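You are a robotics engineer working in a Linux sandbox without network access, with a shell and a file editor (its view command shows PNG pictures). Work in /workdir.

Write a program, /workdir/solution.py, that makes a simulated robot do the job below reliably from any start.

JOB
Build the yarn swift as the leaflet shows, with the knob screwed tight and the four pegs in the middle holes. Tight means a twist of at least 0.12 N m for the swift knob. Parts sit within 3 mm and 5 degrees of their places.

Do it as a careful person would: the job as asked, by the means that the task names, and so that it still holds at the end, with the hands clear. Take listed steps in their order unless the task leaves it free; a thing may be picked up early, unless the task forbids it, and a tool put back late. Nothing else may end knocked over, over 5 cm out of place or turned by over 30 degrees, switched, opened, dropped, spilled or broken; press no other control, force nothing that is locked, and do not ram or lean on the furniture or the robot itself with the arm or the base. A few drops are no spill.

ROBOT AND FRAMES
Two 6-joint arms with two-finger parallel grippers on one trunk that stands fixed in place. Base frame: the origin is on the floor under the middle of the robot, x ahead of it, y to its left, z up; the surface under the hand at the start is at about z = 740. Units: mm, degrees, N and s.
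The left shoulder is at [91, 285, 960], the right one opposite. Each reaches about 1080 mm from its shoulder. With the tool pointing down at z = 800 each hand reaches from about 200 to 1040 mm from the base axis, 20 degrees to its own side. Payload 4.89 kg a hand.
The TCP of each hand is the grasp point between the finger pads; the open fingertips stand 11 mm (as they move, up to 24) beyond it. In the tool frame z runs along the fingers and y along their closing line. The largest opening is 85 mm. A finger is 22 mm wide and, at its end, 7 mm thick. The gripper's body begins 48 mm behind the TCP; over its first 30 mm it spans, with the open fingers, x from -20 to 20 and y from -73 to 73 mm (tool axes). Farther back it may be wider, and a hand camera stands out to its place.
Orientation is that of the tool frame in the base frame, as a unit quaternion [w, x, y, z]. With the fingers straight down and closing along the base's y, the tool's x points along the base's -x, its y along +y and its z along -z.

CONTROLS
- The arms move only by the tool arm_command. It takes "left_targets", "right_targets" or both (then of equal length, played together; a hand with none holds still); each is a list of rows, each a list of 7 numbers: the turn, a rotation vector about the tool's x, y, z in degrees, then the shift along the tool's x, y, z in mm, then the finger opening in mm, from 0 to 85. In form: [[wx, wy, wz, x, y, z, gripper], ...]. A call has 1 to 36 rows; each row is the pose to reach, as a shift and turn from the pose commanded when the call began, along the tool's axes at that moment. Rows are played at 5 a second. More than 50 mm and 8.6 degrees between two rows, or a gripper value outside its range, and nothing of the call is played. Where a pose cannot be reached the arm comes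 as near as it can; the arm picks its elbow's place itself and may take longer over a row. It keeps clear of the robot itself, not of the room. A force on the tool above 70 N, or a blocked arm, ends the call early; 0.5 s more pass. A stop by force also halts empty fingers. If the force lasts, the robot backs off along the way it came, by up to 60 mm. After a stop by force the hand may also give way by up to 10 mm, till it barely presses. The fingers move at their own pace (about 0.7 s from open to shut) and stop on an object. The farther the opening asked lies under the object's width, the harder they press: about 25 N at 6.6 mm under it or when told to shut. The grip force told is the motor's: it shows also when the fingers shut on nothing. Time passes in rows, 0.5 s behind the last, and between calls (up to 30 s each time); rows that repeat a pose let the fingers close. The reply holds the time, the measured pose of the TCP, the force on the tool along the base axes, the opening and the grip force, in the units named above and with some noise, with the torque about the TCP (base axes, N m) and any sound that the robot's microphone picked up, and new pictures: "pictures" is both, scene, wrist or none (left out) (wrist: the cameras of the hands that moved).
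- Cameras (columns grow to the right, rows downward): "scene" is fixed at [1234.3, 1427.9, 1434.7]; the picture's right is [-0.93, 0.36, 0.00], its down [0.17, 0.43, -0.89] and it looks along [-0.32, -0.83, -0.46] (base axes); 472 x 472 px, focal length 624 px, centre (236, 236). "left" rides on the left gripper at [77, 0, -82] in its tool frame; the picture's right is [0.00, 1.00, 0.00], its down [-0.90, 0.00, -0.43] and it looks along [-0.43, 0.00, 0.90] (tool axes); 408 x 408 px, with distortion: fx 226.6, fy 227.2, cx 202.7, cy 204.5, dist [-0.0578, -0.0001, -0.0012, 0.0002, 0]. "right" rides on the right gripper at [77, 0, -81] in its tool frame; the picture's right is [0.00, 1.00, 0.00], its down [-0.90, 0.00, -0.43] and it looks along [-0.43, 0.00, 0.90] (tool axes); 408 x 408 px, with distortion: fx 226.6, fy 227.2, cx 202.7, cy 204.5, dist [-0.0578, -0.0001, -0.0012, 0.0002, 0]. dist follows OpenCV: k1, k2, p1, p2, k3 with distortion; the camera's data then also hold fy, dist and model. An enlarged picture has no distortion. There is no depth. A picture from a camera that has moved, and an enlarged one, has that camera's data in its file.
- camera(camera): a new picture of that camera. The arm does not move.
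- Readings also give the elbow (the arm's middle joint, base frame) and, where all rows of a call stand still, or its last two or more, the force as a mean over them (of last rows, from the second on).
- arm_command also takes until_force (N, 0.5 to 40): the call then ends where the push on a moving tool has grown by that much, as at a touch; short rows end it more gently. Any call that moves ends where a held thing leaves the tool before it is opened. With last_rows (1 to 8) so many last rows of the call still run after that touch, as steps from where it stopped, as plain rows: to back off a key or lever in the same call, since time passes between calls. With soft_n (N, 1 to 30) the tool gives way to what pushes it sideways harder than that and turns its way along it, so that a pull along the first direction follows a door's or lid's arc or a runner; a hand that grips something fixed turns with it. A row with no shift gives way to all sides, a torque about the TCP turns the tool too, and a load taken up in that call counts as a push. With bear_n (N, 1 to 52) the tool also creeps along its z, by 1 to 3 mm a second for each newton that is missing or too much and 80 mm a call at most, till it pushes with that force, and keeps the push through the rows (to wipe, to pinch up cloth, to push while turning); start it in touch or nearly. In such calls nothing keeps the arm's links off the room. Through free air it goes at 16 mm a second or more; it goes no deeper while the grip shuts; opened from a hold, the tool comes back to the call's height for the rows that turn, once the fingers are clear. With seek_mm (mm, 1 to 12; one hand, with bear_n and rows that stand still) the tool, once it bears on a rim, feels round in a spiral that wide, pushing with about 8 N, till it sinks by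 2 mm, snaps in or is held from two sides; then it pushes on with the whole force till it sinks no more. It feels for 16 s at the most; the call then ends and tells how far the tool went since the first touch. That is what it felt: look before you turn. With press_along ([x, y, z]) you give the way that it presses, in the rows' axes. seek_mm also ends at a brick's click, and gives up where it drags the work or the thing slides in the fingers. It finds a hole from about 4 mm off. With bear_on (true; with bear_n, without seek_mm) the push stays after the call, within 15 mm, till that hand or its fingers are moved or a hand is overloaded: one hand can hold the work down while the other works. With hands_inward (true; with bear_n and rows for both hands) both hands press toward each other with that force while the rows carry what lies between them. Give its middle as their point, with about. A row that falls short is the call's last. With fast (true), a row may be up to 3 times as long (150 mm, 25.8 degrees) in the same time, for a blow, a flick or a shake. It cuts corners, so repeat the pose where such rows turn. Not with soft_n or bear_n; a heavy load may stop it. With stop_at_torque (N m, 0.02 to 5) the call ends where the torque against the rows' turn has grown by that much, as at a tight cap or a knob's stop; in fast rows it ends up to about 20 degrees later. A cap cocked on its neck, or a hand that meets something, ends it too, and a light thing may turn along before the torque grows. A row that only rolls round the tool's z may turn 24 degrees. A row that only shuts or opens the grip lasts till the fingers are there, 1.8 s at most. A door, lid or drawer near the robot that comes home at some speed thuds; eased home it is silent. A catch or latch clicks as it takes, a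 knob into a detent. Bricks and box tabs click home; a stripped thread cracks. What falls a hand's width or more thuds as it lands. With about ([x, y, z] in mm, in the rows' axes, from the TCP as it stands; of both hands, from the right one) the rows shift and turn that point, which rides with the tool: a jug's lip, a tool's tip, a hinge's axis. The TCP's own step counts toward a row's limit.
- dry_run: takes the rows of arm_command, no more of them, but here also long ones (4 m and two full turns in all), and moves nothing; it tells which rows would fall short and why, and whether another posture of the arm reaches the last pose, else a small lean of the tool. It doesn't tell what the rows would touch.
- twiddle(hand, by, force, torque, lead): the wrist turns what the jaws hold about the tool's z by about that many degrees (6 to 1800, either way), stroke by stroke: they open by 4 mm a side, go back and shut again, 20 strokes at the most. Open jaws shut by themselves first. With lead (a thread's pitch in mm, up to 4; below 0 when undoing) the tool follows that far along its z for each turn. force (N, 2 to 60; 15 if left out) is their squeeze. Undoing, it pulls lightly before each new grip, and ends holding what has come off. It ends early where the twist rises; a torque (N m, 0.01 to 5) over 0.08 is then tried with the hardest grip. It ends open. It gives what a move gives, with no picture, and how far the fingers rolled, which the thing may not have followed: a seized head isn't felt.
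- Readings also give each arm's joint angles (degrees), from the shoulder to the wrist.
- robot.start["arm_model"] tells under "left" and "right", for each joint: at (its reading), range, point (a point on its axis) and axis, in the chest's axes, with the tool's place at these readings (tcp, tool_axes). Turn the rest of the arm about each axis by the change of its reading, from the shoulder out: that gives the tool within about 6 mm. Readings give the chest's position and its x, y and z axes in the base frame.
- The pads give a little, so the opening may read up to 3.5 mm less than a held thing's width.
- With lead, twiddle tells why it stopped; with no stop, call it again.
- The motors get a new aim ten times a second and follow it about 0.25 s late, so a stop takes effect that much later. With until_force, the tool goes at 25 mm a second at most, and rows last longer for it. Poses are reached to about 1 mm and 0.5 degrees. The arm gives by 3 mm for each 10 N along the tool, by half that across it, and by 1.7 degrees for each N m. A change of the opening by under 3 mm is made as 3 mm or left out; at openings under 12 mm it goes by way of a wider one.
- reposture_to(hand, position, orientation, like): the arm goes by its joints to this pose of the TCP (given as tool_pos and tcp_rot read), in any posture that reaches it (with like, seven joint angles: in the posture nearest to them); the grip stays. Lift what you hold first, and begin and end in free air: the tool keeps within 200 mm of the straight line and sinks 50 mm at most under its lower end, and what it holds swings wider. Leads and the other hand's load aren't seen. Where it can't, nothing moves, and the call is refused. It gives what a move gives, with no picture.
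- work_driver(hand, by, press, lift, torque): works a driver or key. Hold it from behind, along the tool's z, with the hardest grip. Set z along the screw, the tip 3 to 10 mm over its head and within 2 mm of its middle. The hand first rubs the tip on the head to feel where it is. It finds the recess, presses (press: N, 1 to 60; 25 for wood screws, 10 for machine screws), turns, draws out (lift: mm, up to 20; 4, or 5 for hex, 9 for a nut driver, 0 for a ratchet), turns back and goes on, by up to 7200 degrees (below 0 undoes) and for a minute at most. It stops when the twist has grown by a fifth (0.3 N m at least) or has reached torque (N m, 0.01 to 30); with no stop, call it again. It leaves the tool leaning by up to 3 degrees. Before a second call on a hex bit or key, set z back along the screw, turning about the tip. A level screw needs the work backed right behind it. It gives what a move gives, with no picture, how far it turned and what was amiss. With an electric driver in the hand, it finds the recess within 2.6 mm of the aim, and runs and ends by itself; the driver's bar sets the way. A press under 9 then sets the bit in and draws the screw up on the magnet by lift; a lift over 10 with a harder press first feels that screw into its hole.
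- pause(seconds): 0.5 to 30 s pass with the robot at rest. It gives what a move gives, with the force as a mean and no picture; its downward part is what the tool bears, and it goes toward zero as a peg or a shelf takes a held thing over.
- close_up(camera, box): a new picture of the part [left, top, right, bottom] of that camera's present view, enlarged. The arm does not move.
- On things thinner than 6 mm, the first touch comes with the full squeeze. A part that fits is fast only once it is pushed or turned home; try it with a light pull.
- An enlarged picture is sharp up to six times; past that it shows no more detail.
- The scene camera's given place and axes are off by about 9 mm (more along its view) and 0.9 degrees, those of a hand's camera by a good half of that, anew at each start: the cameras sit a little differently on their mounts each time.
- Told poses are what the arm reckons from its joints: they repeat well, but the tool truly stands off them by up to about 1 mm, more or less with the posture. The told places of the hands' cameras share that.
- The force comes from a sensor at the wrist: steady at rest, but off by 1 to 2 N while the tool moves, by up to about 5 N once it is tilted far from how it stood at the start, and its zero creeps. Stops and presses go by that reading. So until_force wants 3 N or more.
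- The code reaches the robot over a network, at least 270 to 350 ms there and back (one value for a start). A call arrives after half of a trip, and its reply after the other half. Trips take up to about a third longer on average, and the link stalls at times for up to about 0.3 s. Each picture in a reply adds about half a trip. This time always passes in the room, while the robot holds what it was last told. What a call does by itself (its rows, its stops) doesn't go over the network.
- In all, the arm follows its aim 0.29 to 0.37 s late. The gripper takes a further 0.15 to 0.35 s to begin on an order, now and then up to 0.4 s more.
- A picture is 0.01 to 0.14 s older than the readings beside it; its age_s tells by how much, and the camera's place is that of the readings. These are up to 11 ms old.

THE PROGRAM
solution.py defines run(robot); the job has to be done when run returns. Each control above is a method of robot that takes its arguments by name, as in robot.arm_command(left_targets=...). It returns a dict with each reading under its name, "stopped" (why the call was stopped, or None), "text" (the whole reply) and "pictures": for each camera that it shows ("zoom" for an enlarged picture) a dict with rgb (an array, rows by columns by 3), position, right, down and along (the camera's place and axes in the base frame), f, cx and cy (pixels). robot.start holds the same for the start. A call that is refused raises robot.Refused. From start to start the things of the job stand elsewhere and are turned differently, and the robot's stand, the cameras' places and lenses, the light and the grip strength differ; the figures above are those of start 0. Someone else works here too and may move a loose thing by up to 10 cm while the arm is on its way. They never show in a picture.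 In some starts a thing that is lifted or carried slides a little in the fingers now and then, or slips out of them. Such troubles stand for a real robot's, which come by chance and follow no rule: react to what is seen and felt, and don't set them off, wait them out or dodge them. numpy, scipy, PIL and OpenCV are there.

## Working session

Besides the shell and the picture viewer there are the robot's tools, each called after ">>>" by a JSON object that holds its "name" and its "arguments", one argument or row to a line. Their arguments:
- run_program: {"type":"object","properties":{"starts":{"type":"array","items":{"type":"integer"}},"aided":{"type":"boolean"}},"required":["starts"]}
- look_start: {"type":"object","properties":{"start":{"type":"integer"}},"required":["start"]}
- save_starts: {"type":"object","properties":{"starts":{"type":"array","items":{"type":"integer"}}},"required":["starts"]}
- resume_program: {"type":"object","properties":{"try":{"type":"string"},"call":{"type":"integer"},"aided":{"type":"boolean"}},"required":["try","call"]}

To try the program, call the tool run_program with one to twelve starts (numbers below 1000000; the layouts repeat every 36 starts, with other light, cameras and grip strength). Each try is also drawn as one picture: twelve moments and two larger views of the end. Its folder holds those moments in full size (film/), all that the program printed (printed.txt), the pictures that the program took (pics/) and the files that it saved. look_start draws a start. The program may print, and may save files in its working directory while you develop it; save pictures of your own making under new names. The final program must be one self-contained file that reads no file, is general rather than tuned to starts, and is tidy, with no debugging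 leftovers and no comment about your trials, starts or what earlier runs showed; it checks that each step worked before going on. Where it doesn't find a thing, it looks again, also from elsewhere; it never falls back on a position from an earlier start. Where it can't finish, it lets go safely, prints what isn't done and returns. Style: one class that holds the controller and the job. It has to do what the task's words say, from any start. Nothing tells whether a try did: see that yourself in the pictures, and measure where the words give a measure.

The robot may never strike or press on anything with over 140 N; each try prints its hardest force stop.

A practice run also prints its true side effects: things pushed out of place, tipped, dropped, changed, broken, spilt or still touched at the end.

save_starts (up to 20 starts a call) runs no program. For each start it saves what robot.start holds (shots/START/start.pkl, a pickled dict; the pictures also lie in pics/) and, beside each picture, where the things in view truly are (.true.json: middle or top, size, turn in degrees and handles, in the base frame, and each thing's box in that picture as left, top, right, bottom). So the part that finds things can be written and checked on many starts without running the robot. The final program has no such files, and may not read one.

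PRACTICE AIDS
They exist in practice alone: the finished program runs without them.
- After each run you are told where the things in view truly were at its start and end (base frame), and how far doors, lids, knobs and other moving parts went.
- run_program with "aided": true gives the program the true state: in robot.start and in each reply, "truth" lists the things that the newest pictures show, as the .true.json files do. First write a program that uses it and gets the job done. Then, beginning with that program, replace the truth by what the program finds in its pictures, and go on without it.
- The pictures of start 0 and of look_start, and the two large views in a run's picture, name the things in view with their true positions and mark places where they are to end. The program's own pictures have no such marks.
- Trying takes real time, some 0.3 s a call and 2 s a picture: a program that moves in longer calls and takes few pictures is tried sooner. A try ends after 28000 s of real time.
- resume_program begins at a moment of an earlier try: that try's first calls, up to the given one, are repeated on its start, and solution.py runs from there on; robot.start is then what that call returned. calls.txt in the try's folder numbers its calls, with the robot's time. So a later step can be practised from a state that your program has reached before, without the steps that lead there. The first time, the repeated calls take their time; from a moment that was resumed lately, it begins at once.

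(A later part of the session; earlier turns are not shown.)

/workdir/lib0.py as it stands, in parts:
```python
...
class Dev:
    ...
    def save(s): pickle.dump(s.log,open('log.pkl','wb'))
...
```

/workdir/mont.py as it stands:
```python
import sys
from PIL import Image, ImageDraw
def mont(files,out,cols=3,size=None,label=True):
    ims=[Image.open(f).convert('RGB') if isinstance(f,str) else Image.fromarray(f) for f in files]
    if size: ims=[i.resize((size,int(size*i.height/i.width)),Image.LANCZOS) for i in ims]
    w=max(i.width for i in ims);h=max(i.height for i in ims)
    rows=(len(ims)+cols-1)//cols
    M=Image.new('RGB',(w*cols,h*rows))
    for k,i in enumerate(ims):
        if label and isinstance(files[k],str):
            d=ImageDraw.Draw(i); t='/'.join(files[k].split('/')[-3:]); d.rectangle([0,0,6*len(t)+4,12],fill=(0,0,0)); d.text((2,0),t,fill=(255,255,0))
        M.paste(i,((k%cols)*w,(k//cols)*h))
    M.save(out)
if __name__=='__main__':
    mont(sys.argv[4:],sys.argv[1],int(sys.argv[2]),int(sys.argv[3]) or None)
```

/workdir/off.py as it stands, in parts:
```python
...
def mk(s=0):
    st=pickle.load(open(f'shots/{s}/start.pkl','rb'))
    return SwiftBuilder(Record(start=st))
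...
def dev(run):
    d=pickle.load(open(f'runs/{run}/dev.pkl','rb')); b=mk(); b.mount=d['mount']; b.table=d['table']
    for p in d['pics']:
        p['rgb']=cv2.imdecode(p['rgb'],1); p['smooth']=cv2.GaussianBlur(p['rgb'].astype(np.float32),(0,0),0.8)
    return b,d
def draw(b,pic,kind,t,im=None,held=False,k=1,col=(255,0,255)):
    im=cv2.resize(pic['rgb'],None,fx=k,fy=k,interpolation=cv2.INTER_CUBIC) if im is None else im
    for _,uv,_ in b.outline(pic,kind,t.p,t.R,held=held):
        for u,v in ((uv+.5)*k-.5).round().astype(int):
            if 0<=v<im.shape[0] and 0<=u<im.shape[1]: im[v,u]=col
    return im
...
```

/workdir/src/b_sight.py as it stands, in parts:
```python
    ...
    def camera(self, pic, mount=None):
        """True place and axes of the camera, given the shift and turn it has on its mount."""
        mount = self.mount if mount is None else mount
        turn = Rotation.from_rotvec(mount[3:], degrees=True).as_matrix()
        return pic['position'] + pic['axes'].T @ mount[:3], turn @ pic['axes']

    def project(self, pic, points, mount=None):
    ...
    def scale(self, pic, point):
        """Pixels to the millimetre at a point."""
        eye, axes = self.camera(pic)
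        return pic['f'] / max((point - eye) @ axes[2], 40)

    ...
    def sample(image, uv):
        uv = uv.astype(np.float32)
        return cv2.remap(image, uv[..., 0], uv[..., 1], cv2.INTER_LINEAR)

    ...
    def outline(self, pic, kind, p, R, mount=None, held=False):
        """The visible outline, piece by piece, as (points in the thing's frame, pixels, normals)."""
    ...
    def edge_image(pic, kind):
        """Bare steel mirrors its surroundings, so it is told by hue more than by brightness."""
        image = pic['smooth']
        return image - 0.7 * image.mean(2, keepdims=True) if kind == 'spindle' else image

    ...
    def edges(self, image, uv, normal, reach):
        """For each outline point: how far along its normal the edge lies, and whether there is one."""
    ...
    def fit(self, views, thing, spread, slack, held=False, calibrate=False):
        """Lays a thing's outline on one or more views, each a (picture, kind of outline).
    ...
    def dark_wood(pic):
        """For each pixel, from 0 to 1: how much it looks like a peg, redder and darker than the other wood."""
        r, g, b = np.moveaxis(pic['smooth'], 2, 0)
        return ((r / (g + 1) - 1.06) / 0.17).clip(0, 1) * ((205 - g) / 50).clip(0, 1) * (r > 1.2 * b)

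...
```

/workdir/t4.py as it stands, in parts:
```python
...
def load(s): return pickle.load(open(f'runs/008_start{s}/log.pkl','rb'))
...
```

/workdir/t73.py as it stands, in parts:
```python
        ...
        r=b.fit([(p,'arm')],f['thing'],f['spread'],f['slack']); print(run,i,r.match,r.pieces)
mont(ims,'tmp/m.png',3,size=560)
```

```bash
cd /workdir && grep -m1 "out of reach" runs/063_start197/dev.txt | cut -c150-600; grep -n "out of reach" runs/063_start197/calls.txt | head -2 | cut -c1-900; sed -n '/ 1820\./p' runs/063_start197/calls.txt | cut -c1-600; ls runs/063_start197; cat kin.py | head -60
```

```text
pproached as far as the arm can: row 5 (row 5: the arm would meet the robot's body; s"]
612 1820.1 s arm_command
calls.txt
dev.pkl
dev.txt
film
film.png
pics
printed.txt
solution.py
import numpy as np, pickle, json
from scipy.spatial.transform import Rotation as Rot
def truth(s):
    th={}
    for c in ('scene','left','right'):
        for t in json.load(open(f'shots/{s}/pics/000_{c}.true.json'))['things']:
            th[(t['name'],tuple(t['centre']))]=t
    return list(th.values())
def ik(p,R,pan=(60,420),z0=960):
    """returns wrist distance from shoulder (max 817), q1, q5-ish, wrist pitch"""
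    t=R[:,2]
    w=p-242.1*t
    d=w[:2]-pan; D=np.hypot(*d)
    q1=np.arctan2(d[1],d[0])+np.arcsin(134/D)
    rad=np.array([np.cos(q1),np.sin(q1),0]); lat=np.array([-np.sin(q1),np.cos(q1),0])
    a=np.cross(t,lat); n=np.linalg.norm(a); a/=n
    if a@rad<0 and t[2]<0: a=-a
    W=w-100*a
    r=(W[:2]-pan)@rad[:2]
    return np.hypot(r,W[2]-z0),np.degrees(q1),np.degrees(np.arccos(t@lat)),np.degrees(np.arctan2(a[2],a@rad))
if __name__=='__main__':
    for s in range(20):
        th=truth(s)
        for arm in [t for t in th if t['name']=='swift arm']:
            c=np.array(arm['centre']); y=np.radians(arm['yaw']); d=np.array([np.cos(y),np.sin(y),0]); n=np.array([-d[1],d[0],0])
            out=[]
            for off in (0,100,170):
                o=[]
                for al in (0,30,45,60):
                    best=None
                    for be in range(0,50,1):
                        t=np.sin(np.radians(al))*d+np.cos(np.radians(al))*(np.array([0,0,-1])*np.cos(np.radians(be))+n*np.sin(np.radians(be)))
                        R=np.zeros((3,3));R[:,2]=t
                        if ik(c-off*d,R)[0]<812: best=be;break
                    o.append('%3s'%(best if best is not None else '-'))
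                out.append(' '.join(o))
            print('%2d'%s,'%3d'%arm['tilt'],' | '.join(out))
```

```bash
cd /workdir && export OMP_NUM_THREADS=1 OPENBLAS_NUM_THREADS=1 && cat > t76.py <<'P'
from off import *
b,d=dev('063_start197')
ims=[]
for i in range(121,140):
    p=d['pics'][i]; print(i,round(p['t']),p['who'],p['position'].round())
for i in (81,82,121,122,123,124,125,126,127,128,129,130):
    p=d['pics'][i]; im=p['rgb'].copy(); cv2.putText(im,f'p{i}',(3,14),0,0.5,(255,255,0),1); ims.append(im)
mont(ims,'tmp/m.png',4)
P
python3 t76.py
```

```text
121 930 look_down<overviews<find_fallen_peg [ 628.  461. 1069.]
122 930 find_fallen_peg<fetch_fallen_peg<fit_peg [ 628.  461. 1069.]
123 943 look_down<measure_fallen<find_fallen_peg [ 598.  278. 1030.]
124 943 measure_fallen<find_fallen_peg<fetch_fallen_peg [ 598.  278. 1030.]
125 952 look_down<measure_fallen<find_fallen_peg [ 541.  438. 1029.]
126 952 measure_fallen<find_fallen_peg<fetch_fallen_peg [ 541.  438. 1029.]
127 968 look_down<overviews<find_fallen_peg [ 641.  358. 1149.]
128 968 find_fallen_peg<fetch_fallen_peg<fit_peg [ 641.  358. 1149.]
129 968 find_fallen_peg<fetch_fallen_peg<fit_peg [ 641.  358. 1149.]
130 968 find_fallen_peg<fetch_fallen_peg<fit_peg [ 641.  358. 1149.]
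131 1000 look_down<overviews<find_fallen_peg [ 651.  589. 1140.]
132 1000 find_fallen_peg<fetch_fallen_peg<fit_peg [ 651.  589. 1140.]
133 1000 find_fallen_peg<fetch_fallen_peg<fit_peg [ 651.  589. 1140.]
134 1000 find_fallen_peg<fetch_fallen_peg<fit_peg [ 651.  589. 1140.]
135 1025 look_down<overviews<find_fallen_peg [ 480.  437. 1139.]
136 1025 find_fallen_peg<fetch_fallen_peg<fit_peg [ 480.  437. 1139.]
137 1037 look_down<measure_fallen<find_fallen_peg [ 610.  282. 1030.]
138 1037 measure_fallen<find_fallen_peg<fetch_fallen_peg [ 610.  282. 1030.]
139 1044 look_down<measure_fallen<find_fallen_peg [ 519.  429. 1030.]
```

View /workdir/tmp/m.png

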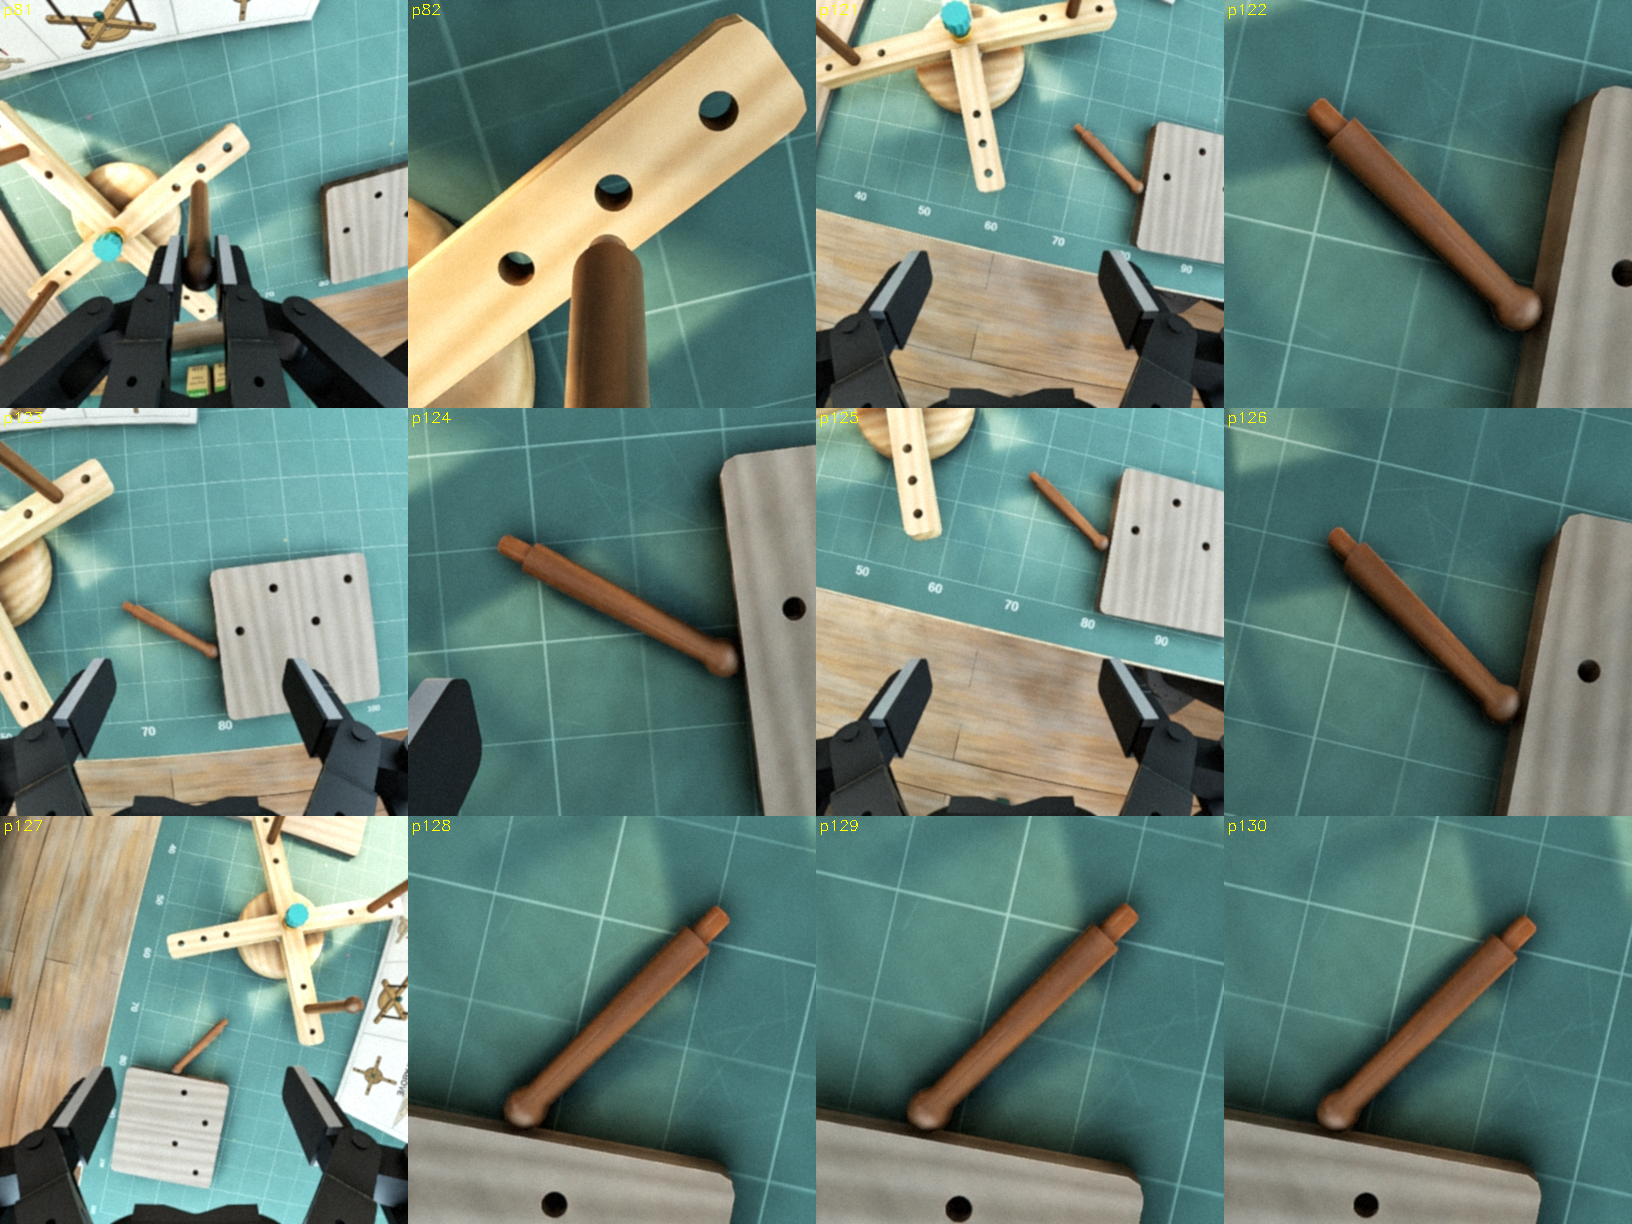

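```bash
cd /workdir && export OMP_NUM_THREADS=1 OPENBLAS_NUM_THREADS=1 && cat > t77.py <<'P'
from off import *
b,d=dev('063_start197')
import collections
best={}
for i,f in enumerate(d['fits']):
    key=(f['who'],tuple(v[0] for v in f['views']))
    if 121<=key[1][0]<=139 and (key not in best or f['match']>d['fits'][best[key]]['match']): best[key]=i
for k,i in best.items():
    f=d['fits'][i]; r=b.fit([(d['pics'][p],kk) for p,kk in f['views']],f['thing'],f['spread'],f['slack'])
    print(k,i,'%.2f %.0f'%(r.match,r.worth),r.p.round(),r.R[:,2].round(2))
ims=[]
for k,i in best.items():
    if k[1] in ((122,124),(122,126),(128,)):
        f=d['fits'][i]
        for pid,kind in f['views']:
            ims.append(draw(b,d['pics'][pid],kind,f['res'],k=2))
mont(ims[:4],'tmp/m.png',2)
P
python3 t77.py
```

```text
('spot_pegs', (121,)) 1092 0.26 11 [777. 464. 866.] [-0.   -0.01  1.  ]
('fit_fallen_peg', (121,)) 1093 0.68 136 [559. 304. 744.] [-0.98 -0.17  0.09]
('fit_fallen_peg', (122,)) 1121 0.64 117 [559. 307. 748.] [-0.98 -0.15  0.13]
('range_peg', (122,)) 1127 0.79 195 [559. 307. 749.] [-0.96 -0.25 -0.1 ]
('range_peg', (122, 124)) 1214 0.34 98 [560. 310. 754.] [-0.98 -0.16  0.12]
('range_peg', (122, 126)) 1243 0.56 220 [559. 307. 749.] [-0.98 -0.2   0.01]
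('spot_pegs', (127,)) 1280 0.34 11 [589. 318. 866.] [0. 0. 1.]
('fit_fallen_peg', (127,)) 1283 0.80 189 [558. 309. 764.] [-0.98 -0.2   0.04]
('fit_fallen_peg', (128,)) 1309 0.55 93 [559. 309. 764.] [-0.98 -0.2   0.06]
('range_peg', (128,)) 1314 0.59 102 [559. 307. 746.] [-0.97 -0.22 -0.09]
('fit_fallen_peg', (129,)) 1388 0.53 82 [560. 307. 746.] [-0.98 -0.21 -0.02]
('range_peg', (129,)) 1455 0.58 75 [660. 337. 851.] [0.82 0.2  0.54]
('fit_fallen_peg', (130,)) 1467 0.58 91 [567. 314. 802.] [-0.9  -0.15  0.4 ]
('range_peg', (130,)) 1488 0.62 91 [573. 317. 808.] [-0.82 -0.12  0.56]
('spot_pegs', (131,)) 1546 0.32 17 [785. 473. 866.] [ 0. -0.  1.]
('fit_fallen_peg', (131,)) 1547 0.75 166 [559. 309. 751.] [-0.97 -0.24 -0.04]
('fit_fallen_peg', (132,)) 1579 0.69 133 [559. 308. 750.] [-0.98 -0.13  0.12]
('range_peg', (132,)) 1581 0.70 138 [559. 309. 752.] [-0.98 -0.1   0.17]
('fit_fallen_peg', (133,)) 1673 0.46 59 [564. 340. 794.] [-0.92  0.06  0.38]
('range_peg', (133,)) 1677 0.63 127 [559. 309. 751.] [-0.94 -0.31 -0.15]
('fit_fallen_peg', (134,)) 1724 0.57 107 [563. 320. 766.] [-0.97 -0.23 -0.02]
('range_peg', (134,)) 1734 0.66 129 [560. 313. 756.] [-0.94 -0.3  -0.13]
('fit_fallen_peg', (135,)) 1827 0.70 135 [557. 303. 740.] [-0.75 -0.37 -0.54]
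('fit_fallen_peg', (136,)) 1839 0.64 125 [566. 299. 724.] [-0.76 -0.37 -0.54]
('range_peg', (136,)) 1841 0.71 160 [566. 298. 722.] [-0.75 -0.38 -0.54]
('range_peg', (136, 138)) 1918 0.36 89 [560. 303. 739.] [-0.96 -0.25 -0.1 ]
('range_peg', (136, 140)) 1949 0.53 165 [560. 309. 752.] [-0.98 -0.19  0.06]
```

View /workdir/tmp/m.png

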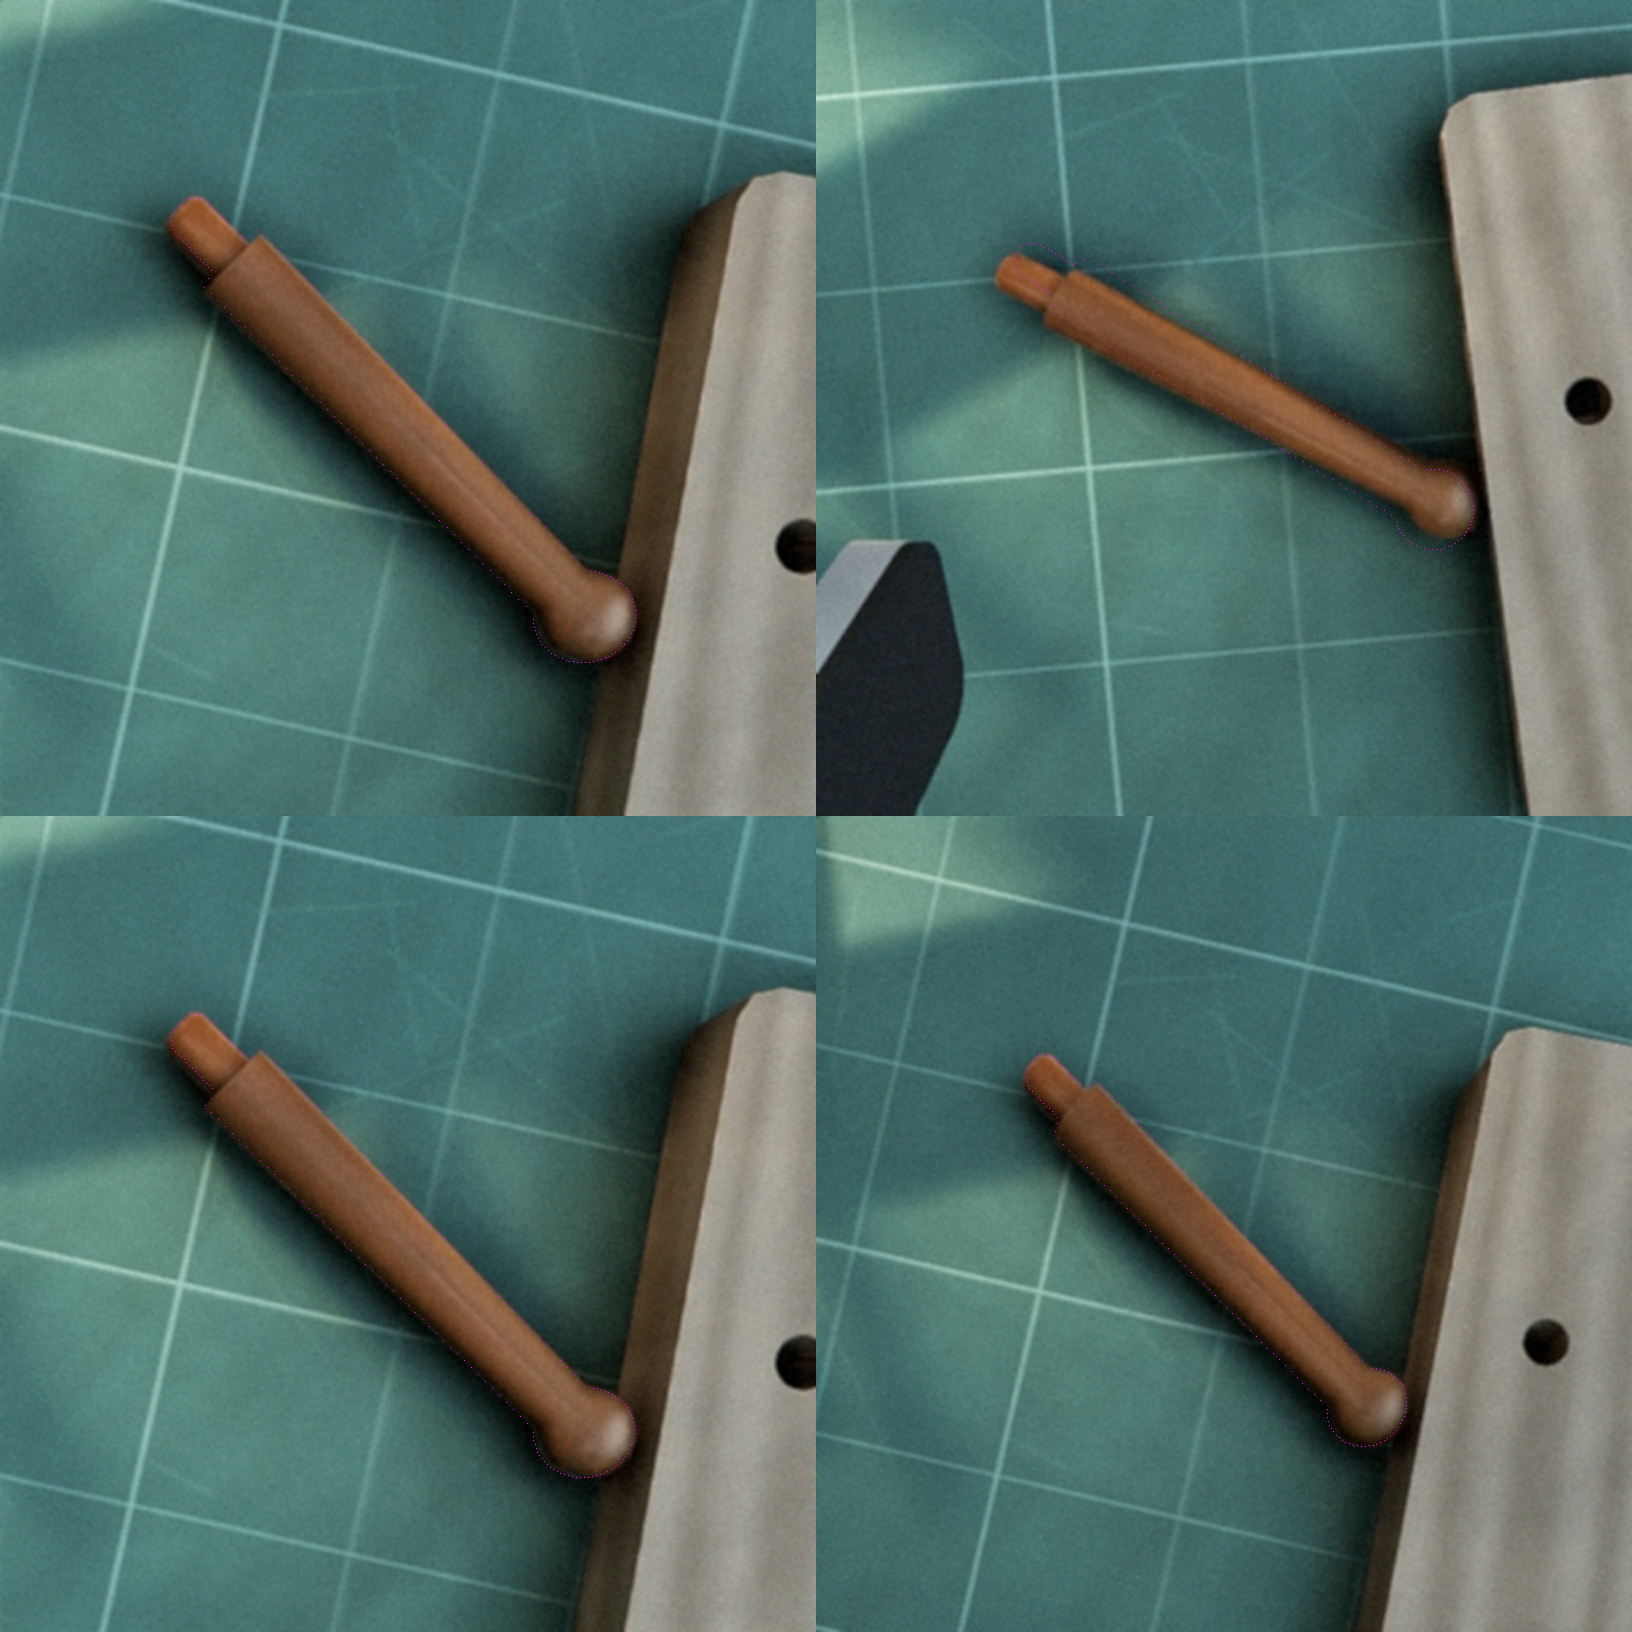

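```bash
cd /workdir && export OMP_NUM_THREADS=1 OPENBLAS_NUM_THREADS=1 && cat > t78.py <<'P'
from off import *
import glob,os
cases=[]
for r in sorted(glob.glob('runs/0[456]*_*')):
    if not os.path.exists(r+'/dev.pkl'): continue
    d=pickle.load(open(r+'/dev.pkl','rb')); best={}
    for i,f in enumerate(d['fits']):
        if f['views'][0][1]!='peg' or f['kw'].get('held'): continue
        ids=tuple(v[0] for v in f['views'])
        if d['pics'][ids[0]]['who'].startswith('look_down'): continue
        if ids not in best or f['match']>d['fits'][best[ids]]['match']: best[ids]=i
    for ids,i in list(best.items())[:40]:
        f=d['fits'][i]; cases.append(dict(run=r[5:],i=i,f=f,pics=[d['pics'][k] for k in ids]))
pickle.dump(cases,open('tmp/pegcases.pkl','wb')); print(len(cases))
P
python3 t78.py; cat > t79.py <<'P'
from off import *
cases=pickle.load(open('tmp/pegcases.pkl','rb')); b=mk()
def variant(K,w):
    def ei(pic,kind):
        key=('e',K,w)
        if key not in pic:
            im=pic['smooth']; r,g=im[...,0],im[...,1]
            pic[key]=np.dstack([w*im,K*(r-g)/(r+g+20)]).astype(np.float32) if K else im
        return pic[key]
    return ei
V=[(0,1),(150,1),(300,1),(300,.5),(200,.3)]
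R=[]
for c in cases:
    f=c['f']; b.mount=f['mount']; b.table=f['table']
    pics=[dict(p,rgb=cv2.imdecode(p['rgb'],1)) for p in c['pics']]
    for p in pics: p['smooth']=cv2.GaussianBlur(p['rgb'].astype(np.float32),(0,0),0.8)
    row=[]
    for v in V:
        b.edge_image=variant(*v)
        r=b.fit([(p,'peg') for p in pics],f['res'],f['spread'],3); row.append(r.match)
    t=f['res']; ax=b.project(pics[0],t.p-np.outer(np.arange(0,105,5),t.R[:,2]))
    R.append(row+[b.sample(b.dark_wood(pics[0]),ax[None]).mean(),len(pics),f['who']=='take_from_side'])
R=np.array(R); np.save('tmp/t79.npy',R)
for name,m in (('single',(R[:,-2]==1)&(R[:,-1]==0)),('double',R[:,-2]==2),('take',R[:,-1]==1)):
    print(name,m.sum()); print(np.quantile(R[m,:len(V)],[.05,.15,.3,.5,.7,.9],axis=0).round(2))
P
timeout 560 python3 t79.py
```

```text
212
single 136
[[0.34 0.34 0.34 0.26 0.25]
 [0.43 0.43 0.44 0.34 0.32]
 [0.52 0.53 0.52 0.47 0.42]
 [0.62 0.64 0.62 0.58 0.56]
 [0.71 0.73 0.7  0.66 0.64]
 [0.87 0.86 0.86 0.83 0.83]]
double 57
[[0.33 0.26 0.31 0.17 0.12]
 [0.41 0.39 0.39 0.37 0.36]
 [0.51 0.53 0.56 0.53 0.51]
 [0.64 0.66 0.67 0.66 0.65]
 [0.72 0.72 0.73 0.72 0.71]
 [0.84 0.84 0.82 0.79 0.78]]
take 19
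[[0.32 0.31 0.29 0.22 0.21]
 [0.55 0.51 0.56 0.47 0.64]
 [0.78 0.72 0.83 0.78 0.74]
 [0.85 0.83 0.86 0.87 0.86]
 [0.88 0.92 0.93 0.9  0.91]
 [0.94 0.99 0.98 0.97 0.96]]
```

```bash
cd /workdir && export OMP_NUM_THREADS=1 OPENBLAS_NUM_THREADS=1 && cat > t80.py <<'P'
from off import *
b,d=dev('063_start197')
def variant(K,w):
    def ei(pic,kind):
        im=pic['smooth']; r,g=im[...,0],im[...,1]
        return np.dstack([w*im,K*(r-g)/(r+g+20)]).astype(np.float32) if K else im
    return ei
f=d['fits'][1243]; t=f['res']; print(b.mount.round(2),b.table)
np.set_printoptions(linewidth=200,suppress=True)
ims=[]
for v in [(0,1),(300,1),(300,.3)]:
    b.edge_image=variant(*v)
    for ids in ((122,),(124,),(126,),(128,),(122,124),(122,126),(122,124,126,128)):
        r=b.fit([(d['pics'][i],'peg') for i in ids],t,(8,8,8,6,6,0),8)
        print(v,ids,'%.2f %.0f'%(r.match,r.worth),r.p.round(1),r.R[:,2].round(2))
    p=d['pics'][126]; r=b.fit([(p,'peg')],t,(8,8,8,1,1,0),8)
    (pts,uv,n),=b.outline(p,'peg',r.p,r.R); sc=b.scale(p,t.p)
    off,found=b.edges(b.edge_image(p,'peg'),uv,n,2*max(.8,.35*sc)+.5)
    im=cv2.resize(p['rgb'],None,fx=4,fy=4,interpolation=cv2.INTER_CUBIC)
    for q,o,ff,nn in zip(uv,off,found,n):
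        cv2.circle(im,tuple(((q+.5)*4).astype(int)),1,(255,255,255),-1)
        cv2.circle(im,tuple(((q+o*nn+.5)*4).astype(int)),2,(0,255,0) if ff else (255,0,0),-1)
    ims.append(im[400:1350,350:1250])
mont(ims[:2],'tmp/m.png',2)
P
python3 t80.py
```

```text
[ 1.66  1.02  4.19 -0.61 -0.11 -0.17] 740.6638171023678
(0, 1) (122,) 0.71 150 [558.9 307.2 749. ] [-0.98 -0.21 -0.01]
(0, 1) (124,) 0.58 102 [558.9 307.7 741.4] [-0.98 -0.21 -0.07]
(0, 1) (126,) 0.60 105 [559.9 305.1 744.6] [-0.98 -0.22 -0.02]
(0, 1) (128,) 0.58 97 [559.5 307.2 745.5] [-0.98 -0.21 -0.03]
(0, 1) (122, 124) 0.61 245 [558.9 306.8 748.1] [-0.98 -0.21 -0.01]
(0, 1) (122, 126) 0.56 216 [559.1 307.3 749.2] [-0.98 -0.2   0.01]
(0, 1) (122, 124, 126, 128) 0.42 298 [559.  306.8 748.2] [-0.98 -0.21 -0.01]
(300, 1) (122,) 0.73 171 [559.4 307.9 751. ] [-0.95 -0.28 -0.16]
(300, 1) (124,) 0.77 187 [558.8 306.3 752.7] [-0.98 -0.22  0.01]
(300, 1) (126,) 0.64 132 [558.3 305.3 746.8] [-0.97 -0.24 -0.04]
(300, 1) (128,) 0.65 145 [560.  307.1 749. ] [-0.96 -0.23 -0.18]
(300, 1) (122, 124) 0.60 252 [559.1 307.  748.8] [-0.98 -0.21 -0.  ]
(300, 1) (122, 126) 0.52 185 [559.1 307.5 750.2] [-0.98 -0.21  0.01]
(300, 1) (122, 124, 126, 128) 0.53 425 [559.4 307.  749.1] [-0.98 -0.21  0.  ]
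(300, 0.3) (122,) 0.68 150 [559.4 308.4 753. ] [-0.94 -0.29 -0.17]
(300, 0.3) (124,) 0.73 166 [559.1 305.8 756. ] [-0.97 -0.22  0.04]
(300, 0.3) (126,) 0.66 136 [557.6 307.6 752.3] [-0.98 -0.22  0.  ]
(300, 0.3) (128,) 0.69 161 [560.4 307.4 751.9] [-0.95 -0.23 -0.22]
(300, 0.3) (122, 124) 0.51 202 [559.3 306.9 749.5] [-0.98 -0.21  0.  ]
(300, 0.3) (122, 126) 0.51 183 [559.  308.1 752.4] [-0.98 -0.21  0.03]
(300, 0.3) (122, 124, 126, 128) 0.52 419 [559.5 307.  749.7] [-0.98 -0.21  0.01]
```

View /workdir/tmp/m.png

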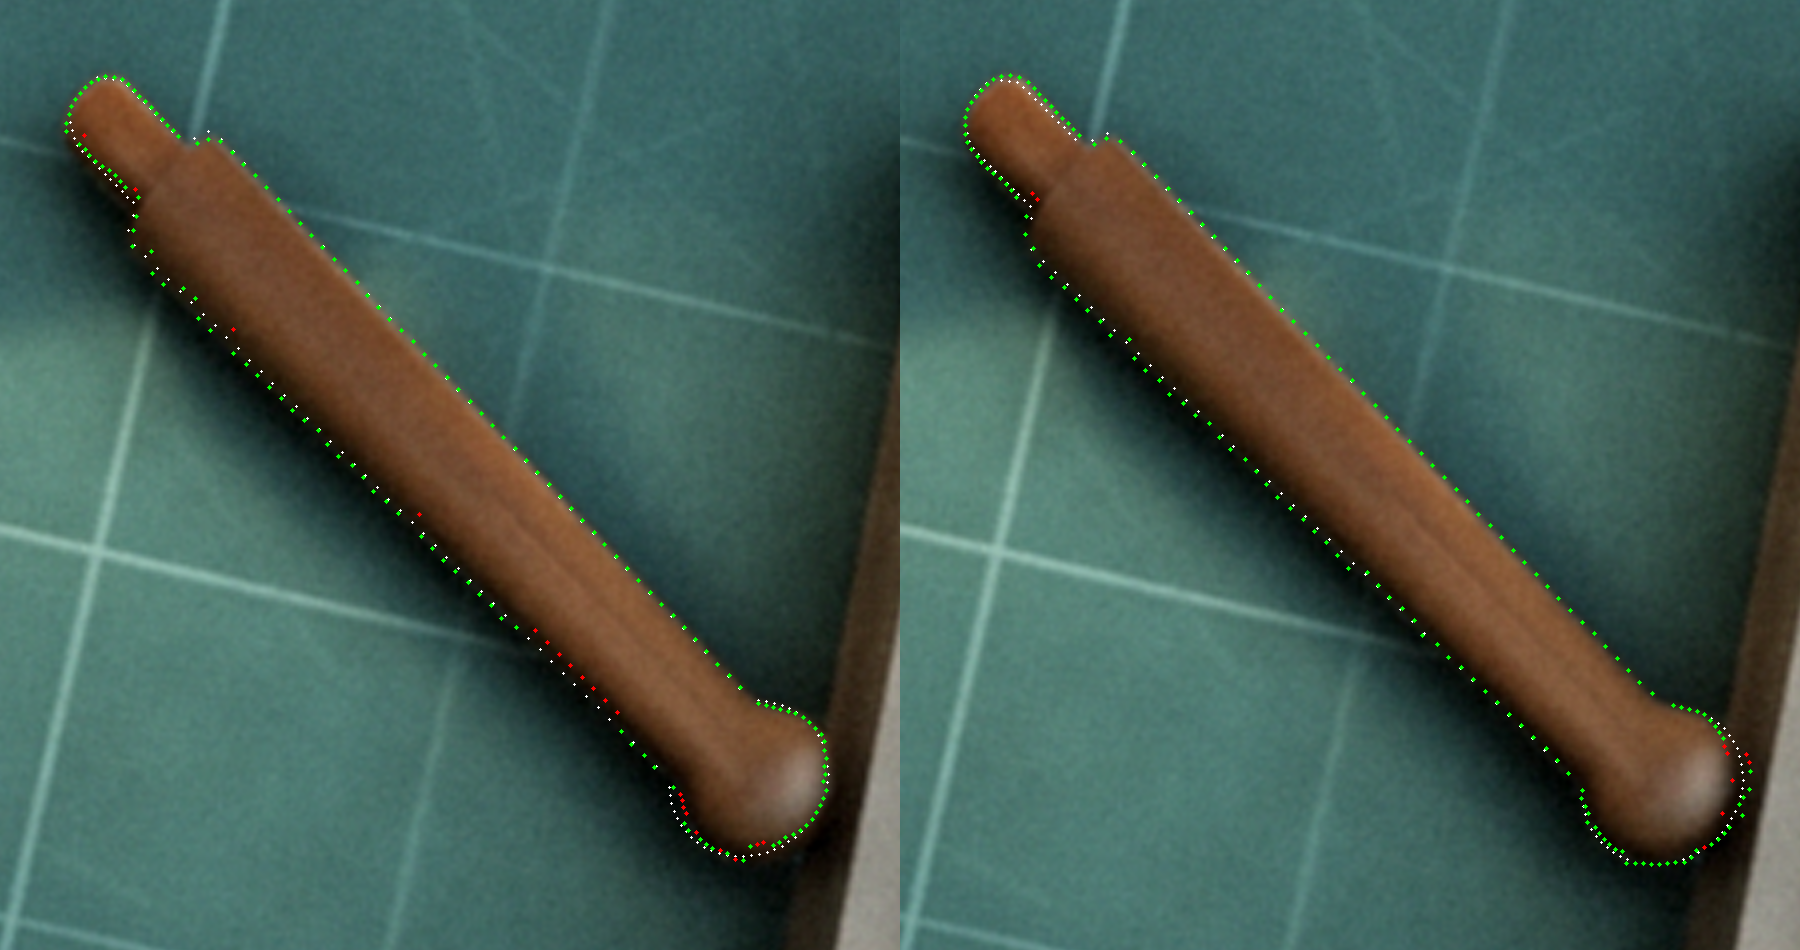

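```bash
cd /workdir && export OMP_NUM_THREADS=1 OPENBLAS_NUM_THREADS=1 && cat > t81.py <<'P'
from off import *
cases=pickle.load(open('tmp/pegcases.pkl','rb')); b=mk()
def match(pics,t,tol,K=0):
    ms=[];length=0
    for p in pics:
        im=p['smooth']
        if K: r,g=im[...,0],im[...,1]; im=np.dstack([im,K*(r-g)/(r+g+20)]).astype(np.float32)
        o=b.outline(p,'peg',t.p,t.R)
        if not o: ms.append(0); continue
        (pts,uv,n),=o; sc=b.scale(p,t.p); near=max(.8,tol*sc)
        off,found=b.edges(im,uv,n,2*near+.5)
        if found.any(): off-=np.clip(np.median(off[found]),-1.2,1.2)
        ms.append((found&(abs(off)<near)).mean())
    return min(ms)
out=[]
for c in cases:
    f=c['f']; b.mount=f['mount']; b.table=f['table']
    pics=[dict(p,rgb=cv2.imdecode(p['rgb'],1)) for p in c['pics']]
    for p in pics: p['smooth']=cv2.GaussianBlur(p['rgb'].astype(np.float32),(0,0),0.8)
    if f['who']=='take_from_side': continue
    t=f['res']; m=[match(pics,t,*v) for v in ((.35,0),(.7,0),(1.0,0),(.7,200),(1.0,200))]
    im=pics[-1]['rgb'].copy()
    for _,uv,_ in b.outline(pics[-1],'peg',t.p,t.R):
        for q in uv[::2]: cv2.circle(im,tuple(q.round().astype(int)),1,(255,255,0),-1)
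    im=cv2.resize(im,(200,200),interpolation=cv2.INTER_AREA)
    cv2.rectangle(im,(0,0),(200,16),(0,0,0),-1)
    cv2.putText(im,'%d|'%len(pics)+' '.join('%02d'%(100*x) for x in m),(2,13),0,0.5,(255,255,255),1)
    out.append((m,len(pics),im))
pickle.dump(out,open('tmp/t81.pkl','wb'))
S=sorted([o for o in out if o[1]==1],key=lambda o:-o[0][3]); mont([o[2] for o in S[24:114]],'tmp/m.png',10)
S=sorted([o for o in out if o[1]==2],key=lambda o:-o[0][3]); mont([o[2] for o in S],'tmp/m2.png',10)
P
timeout 560 python3 t81.py
```

```text
(no output)
```

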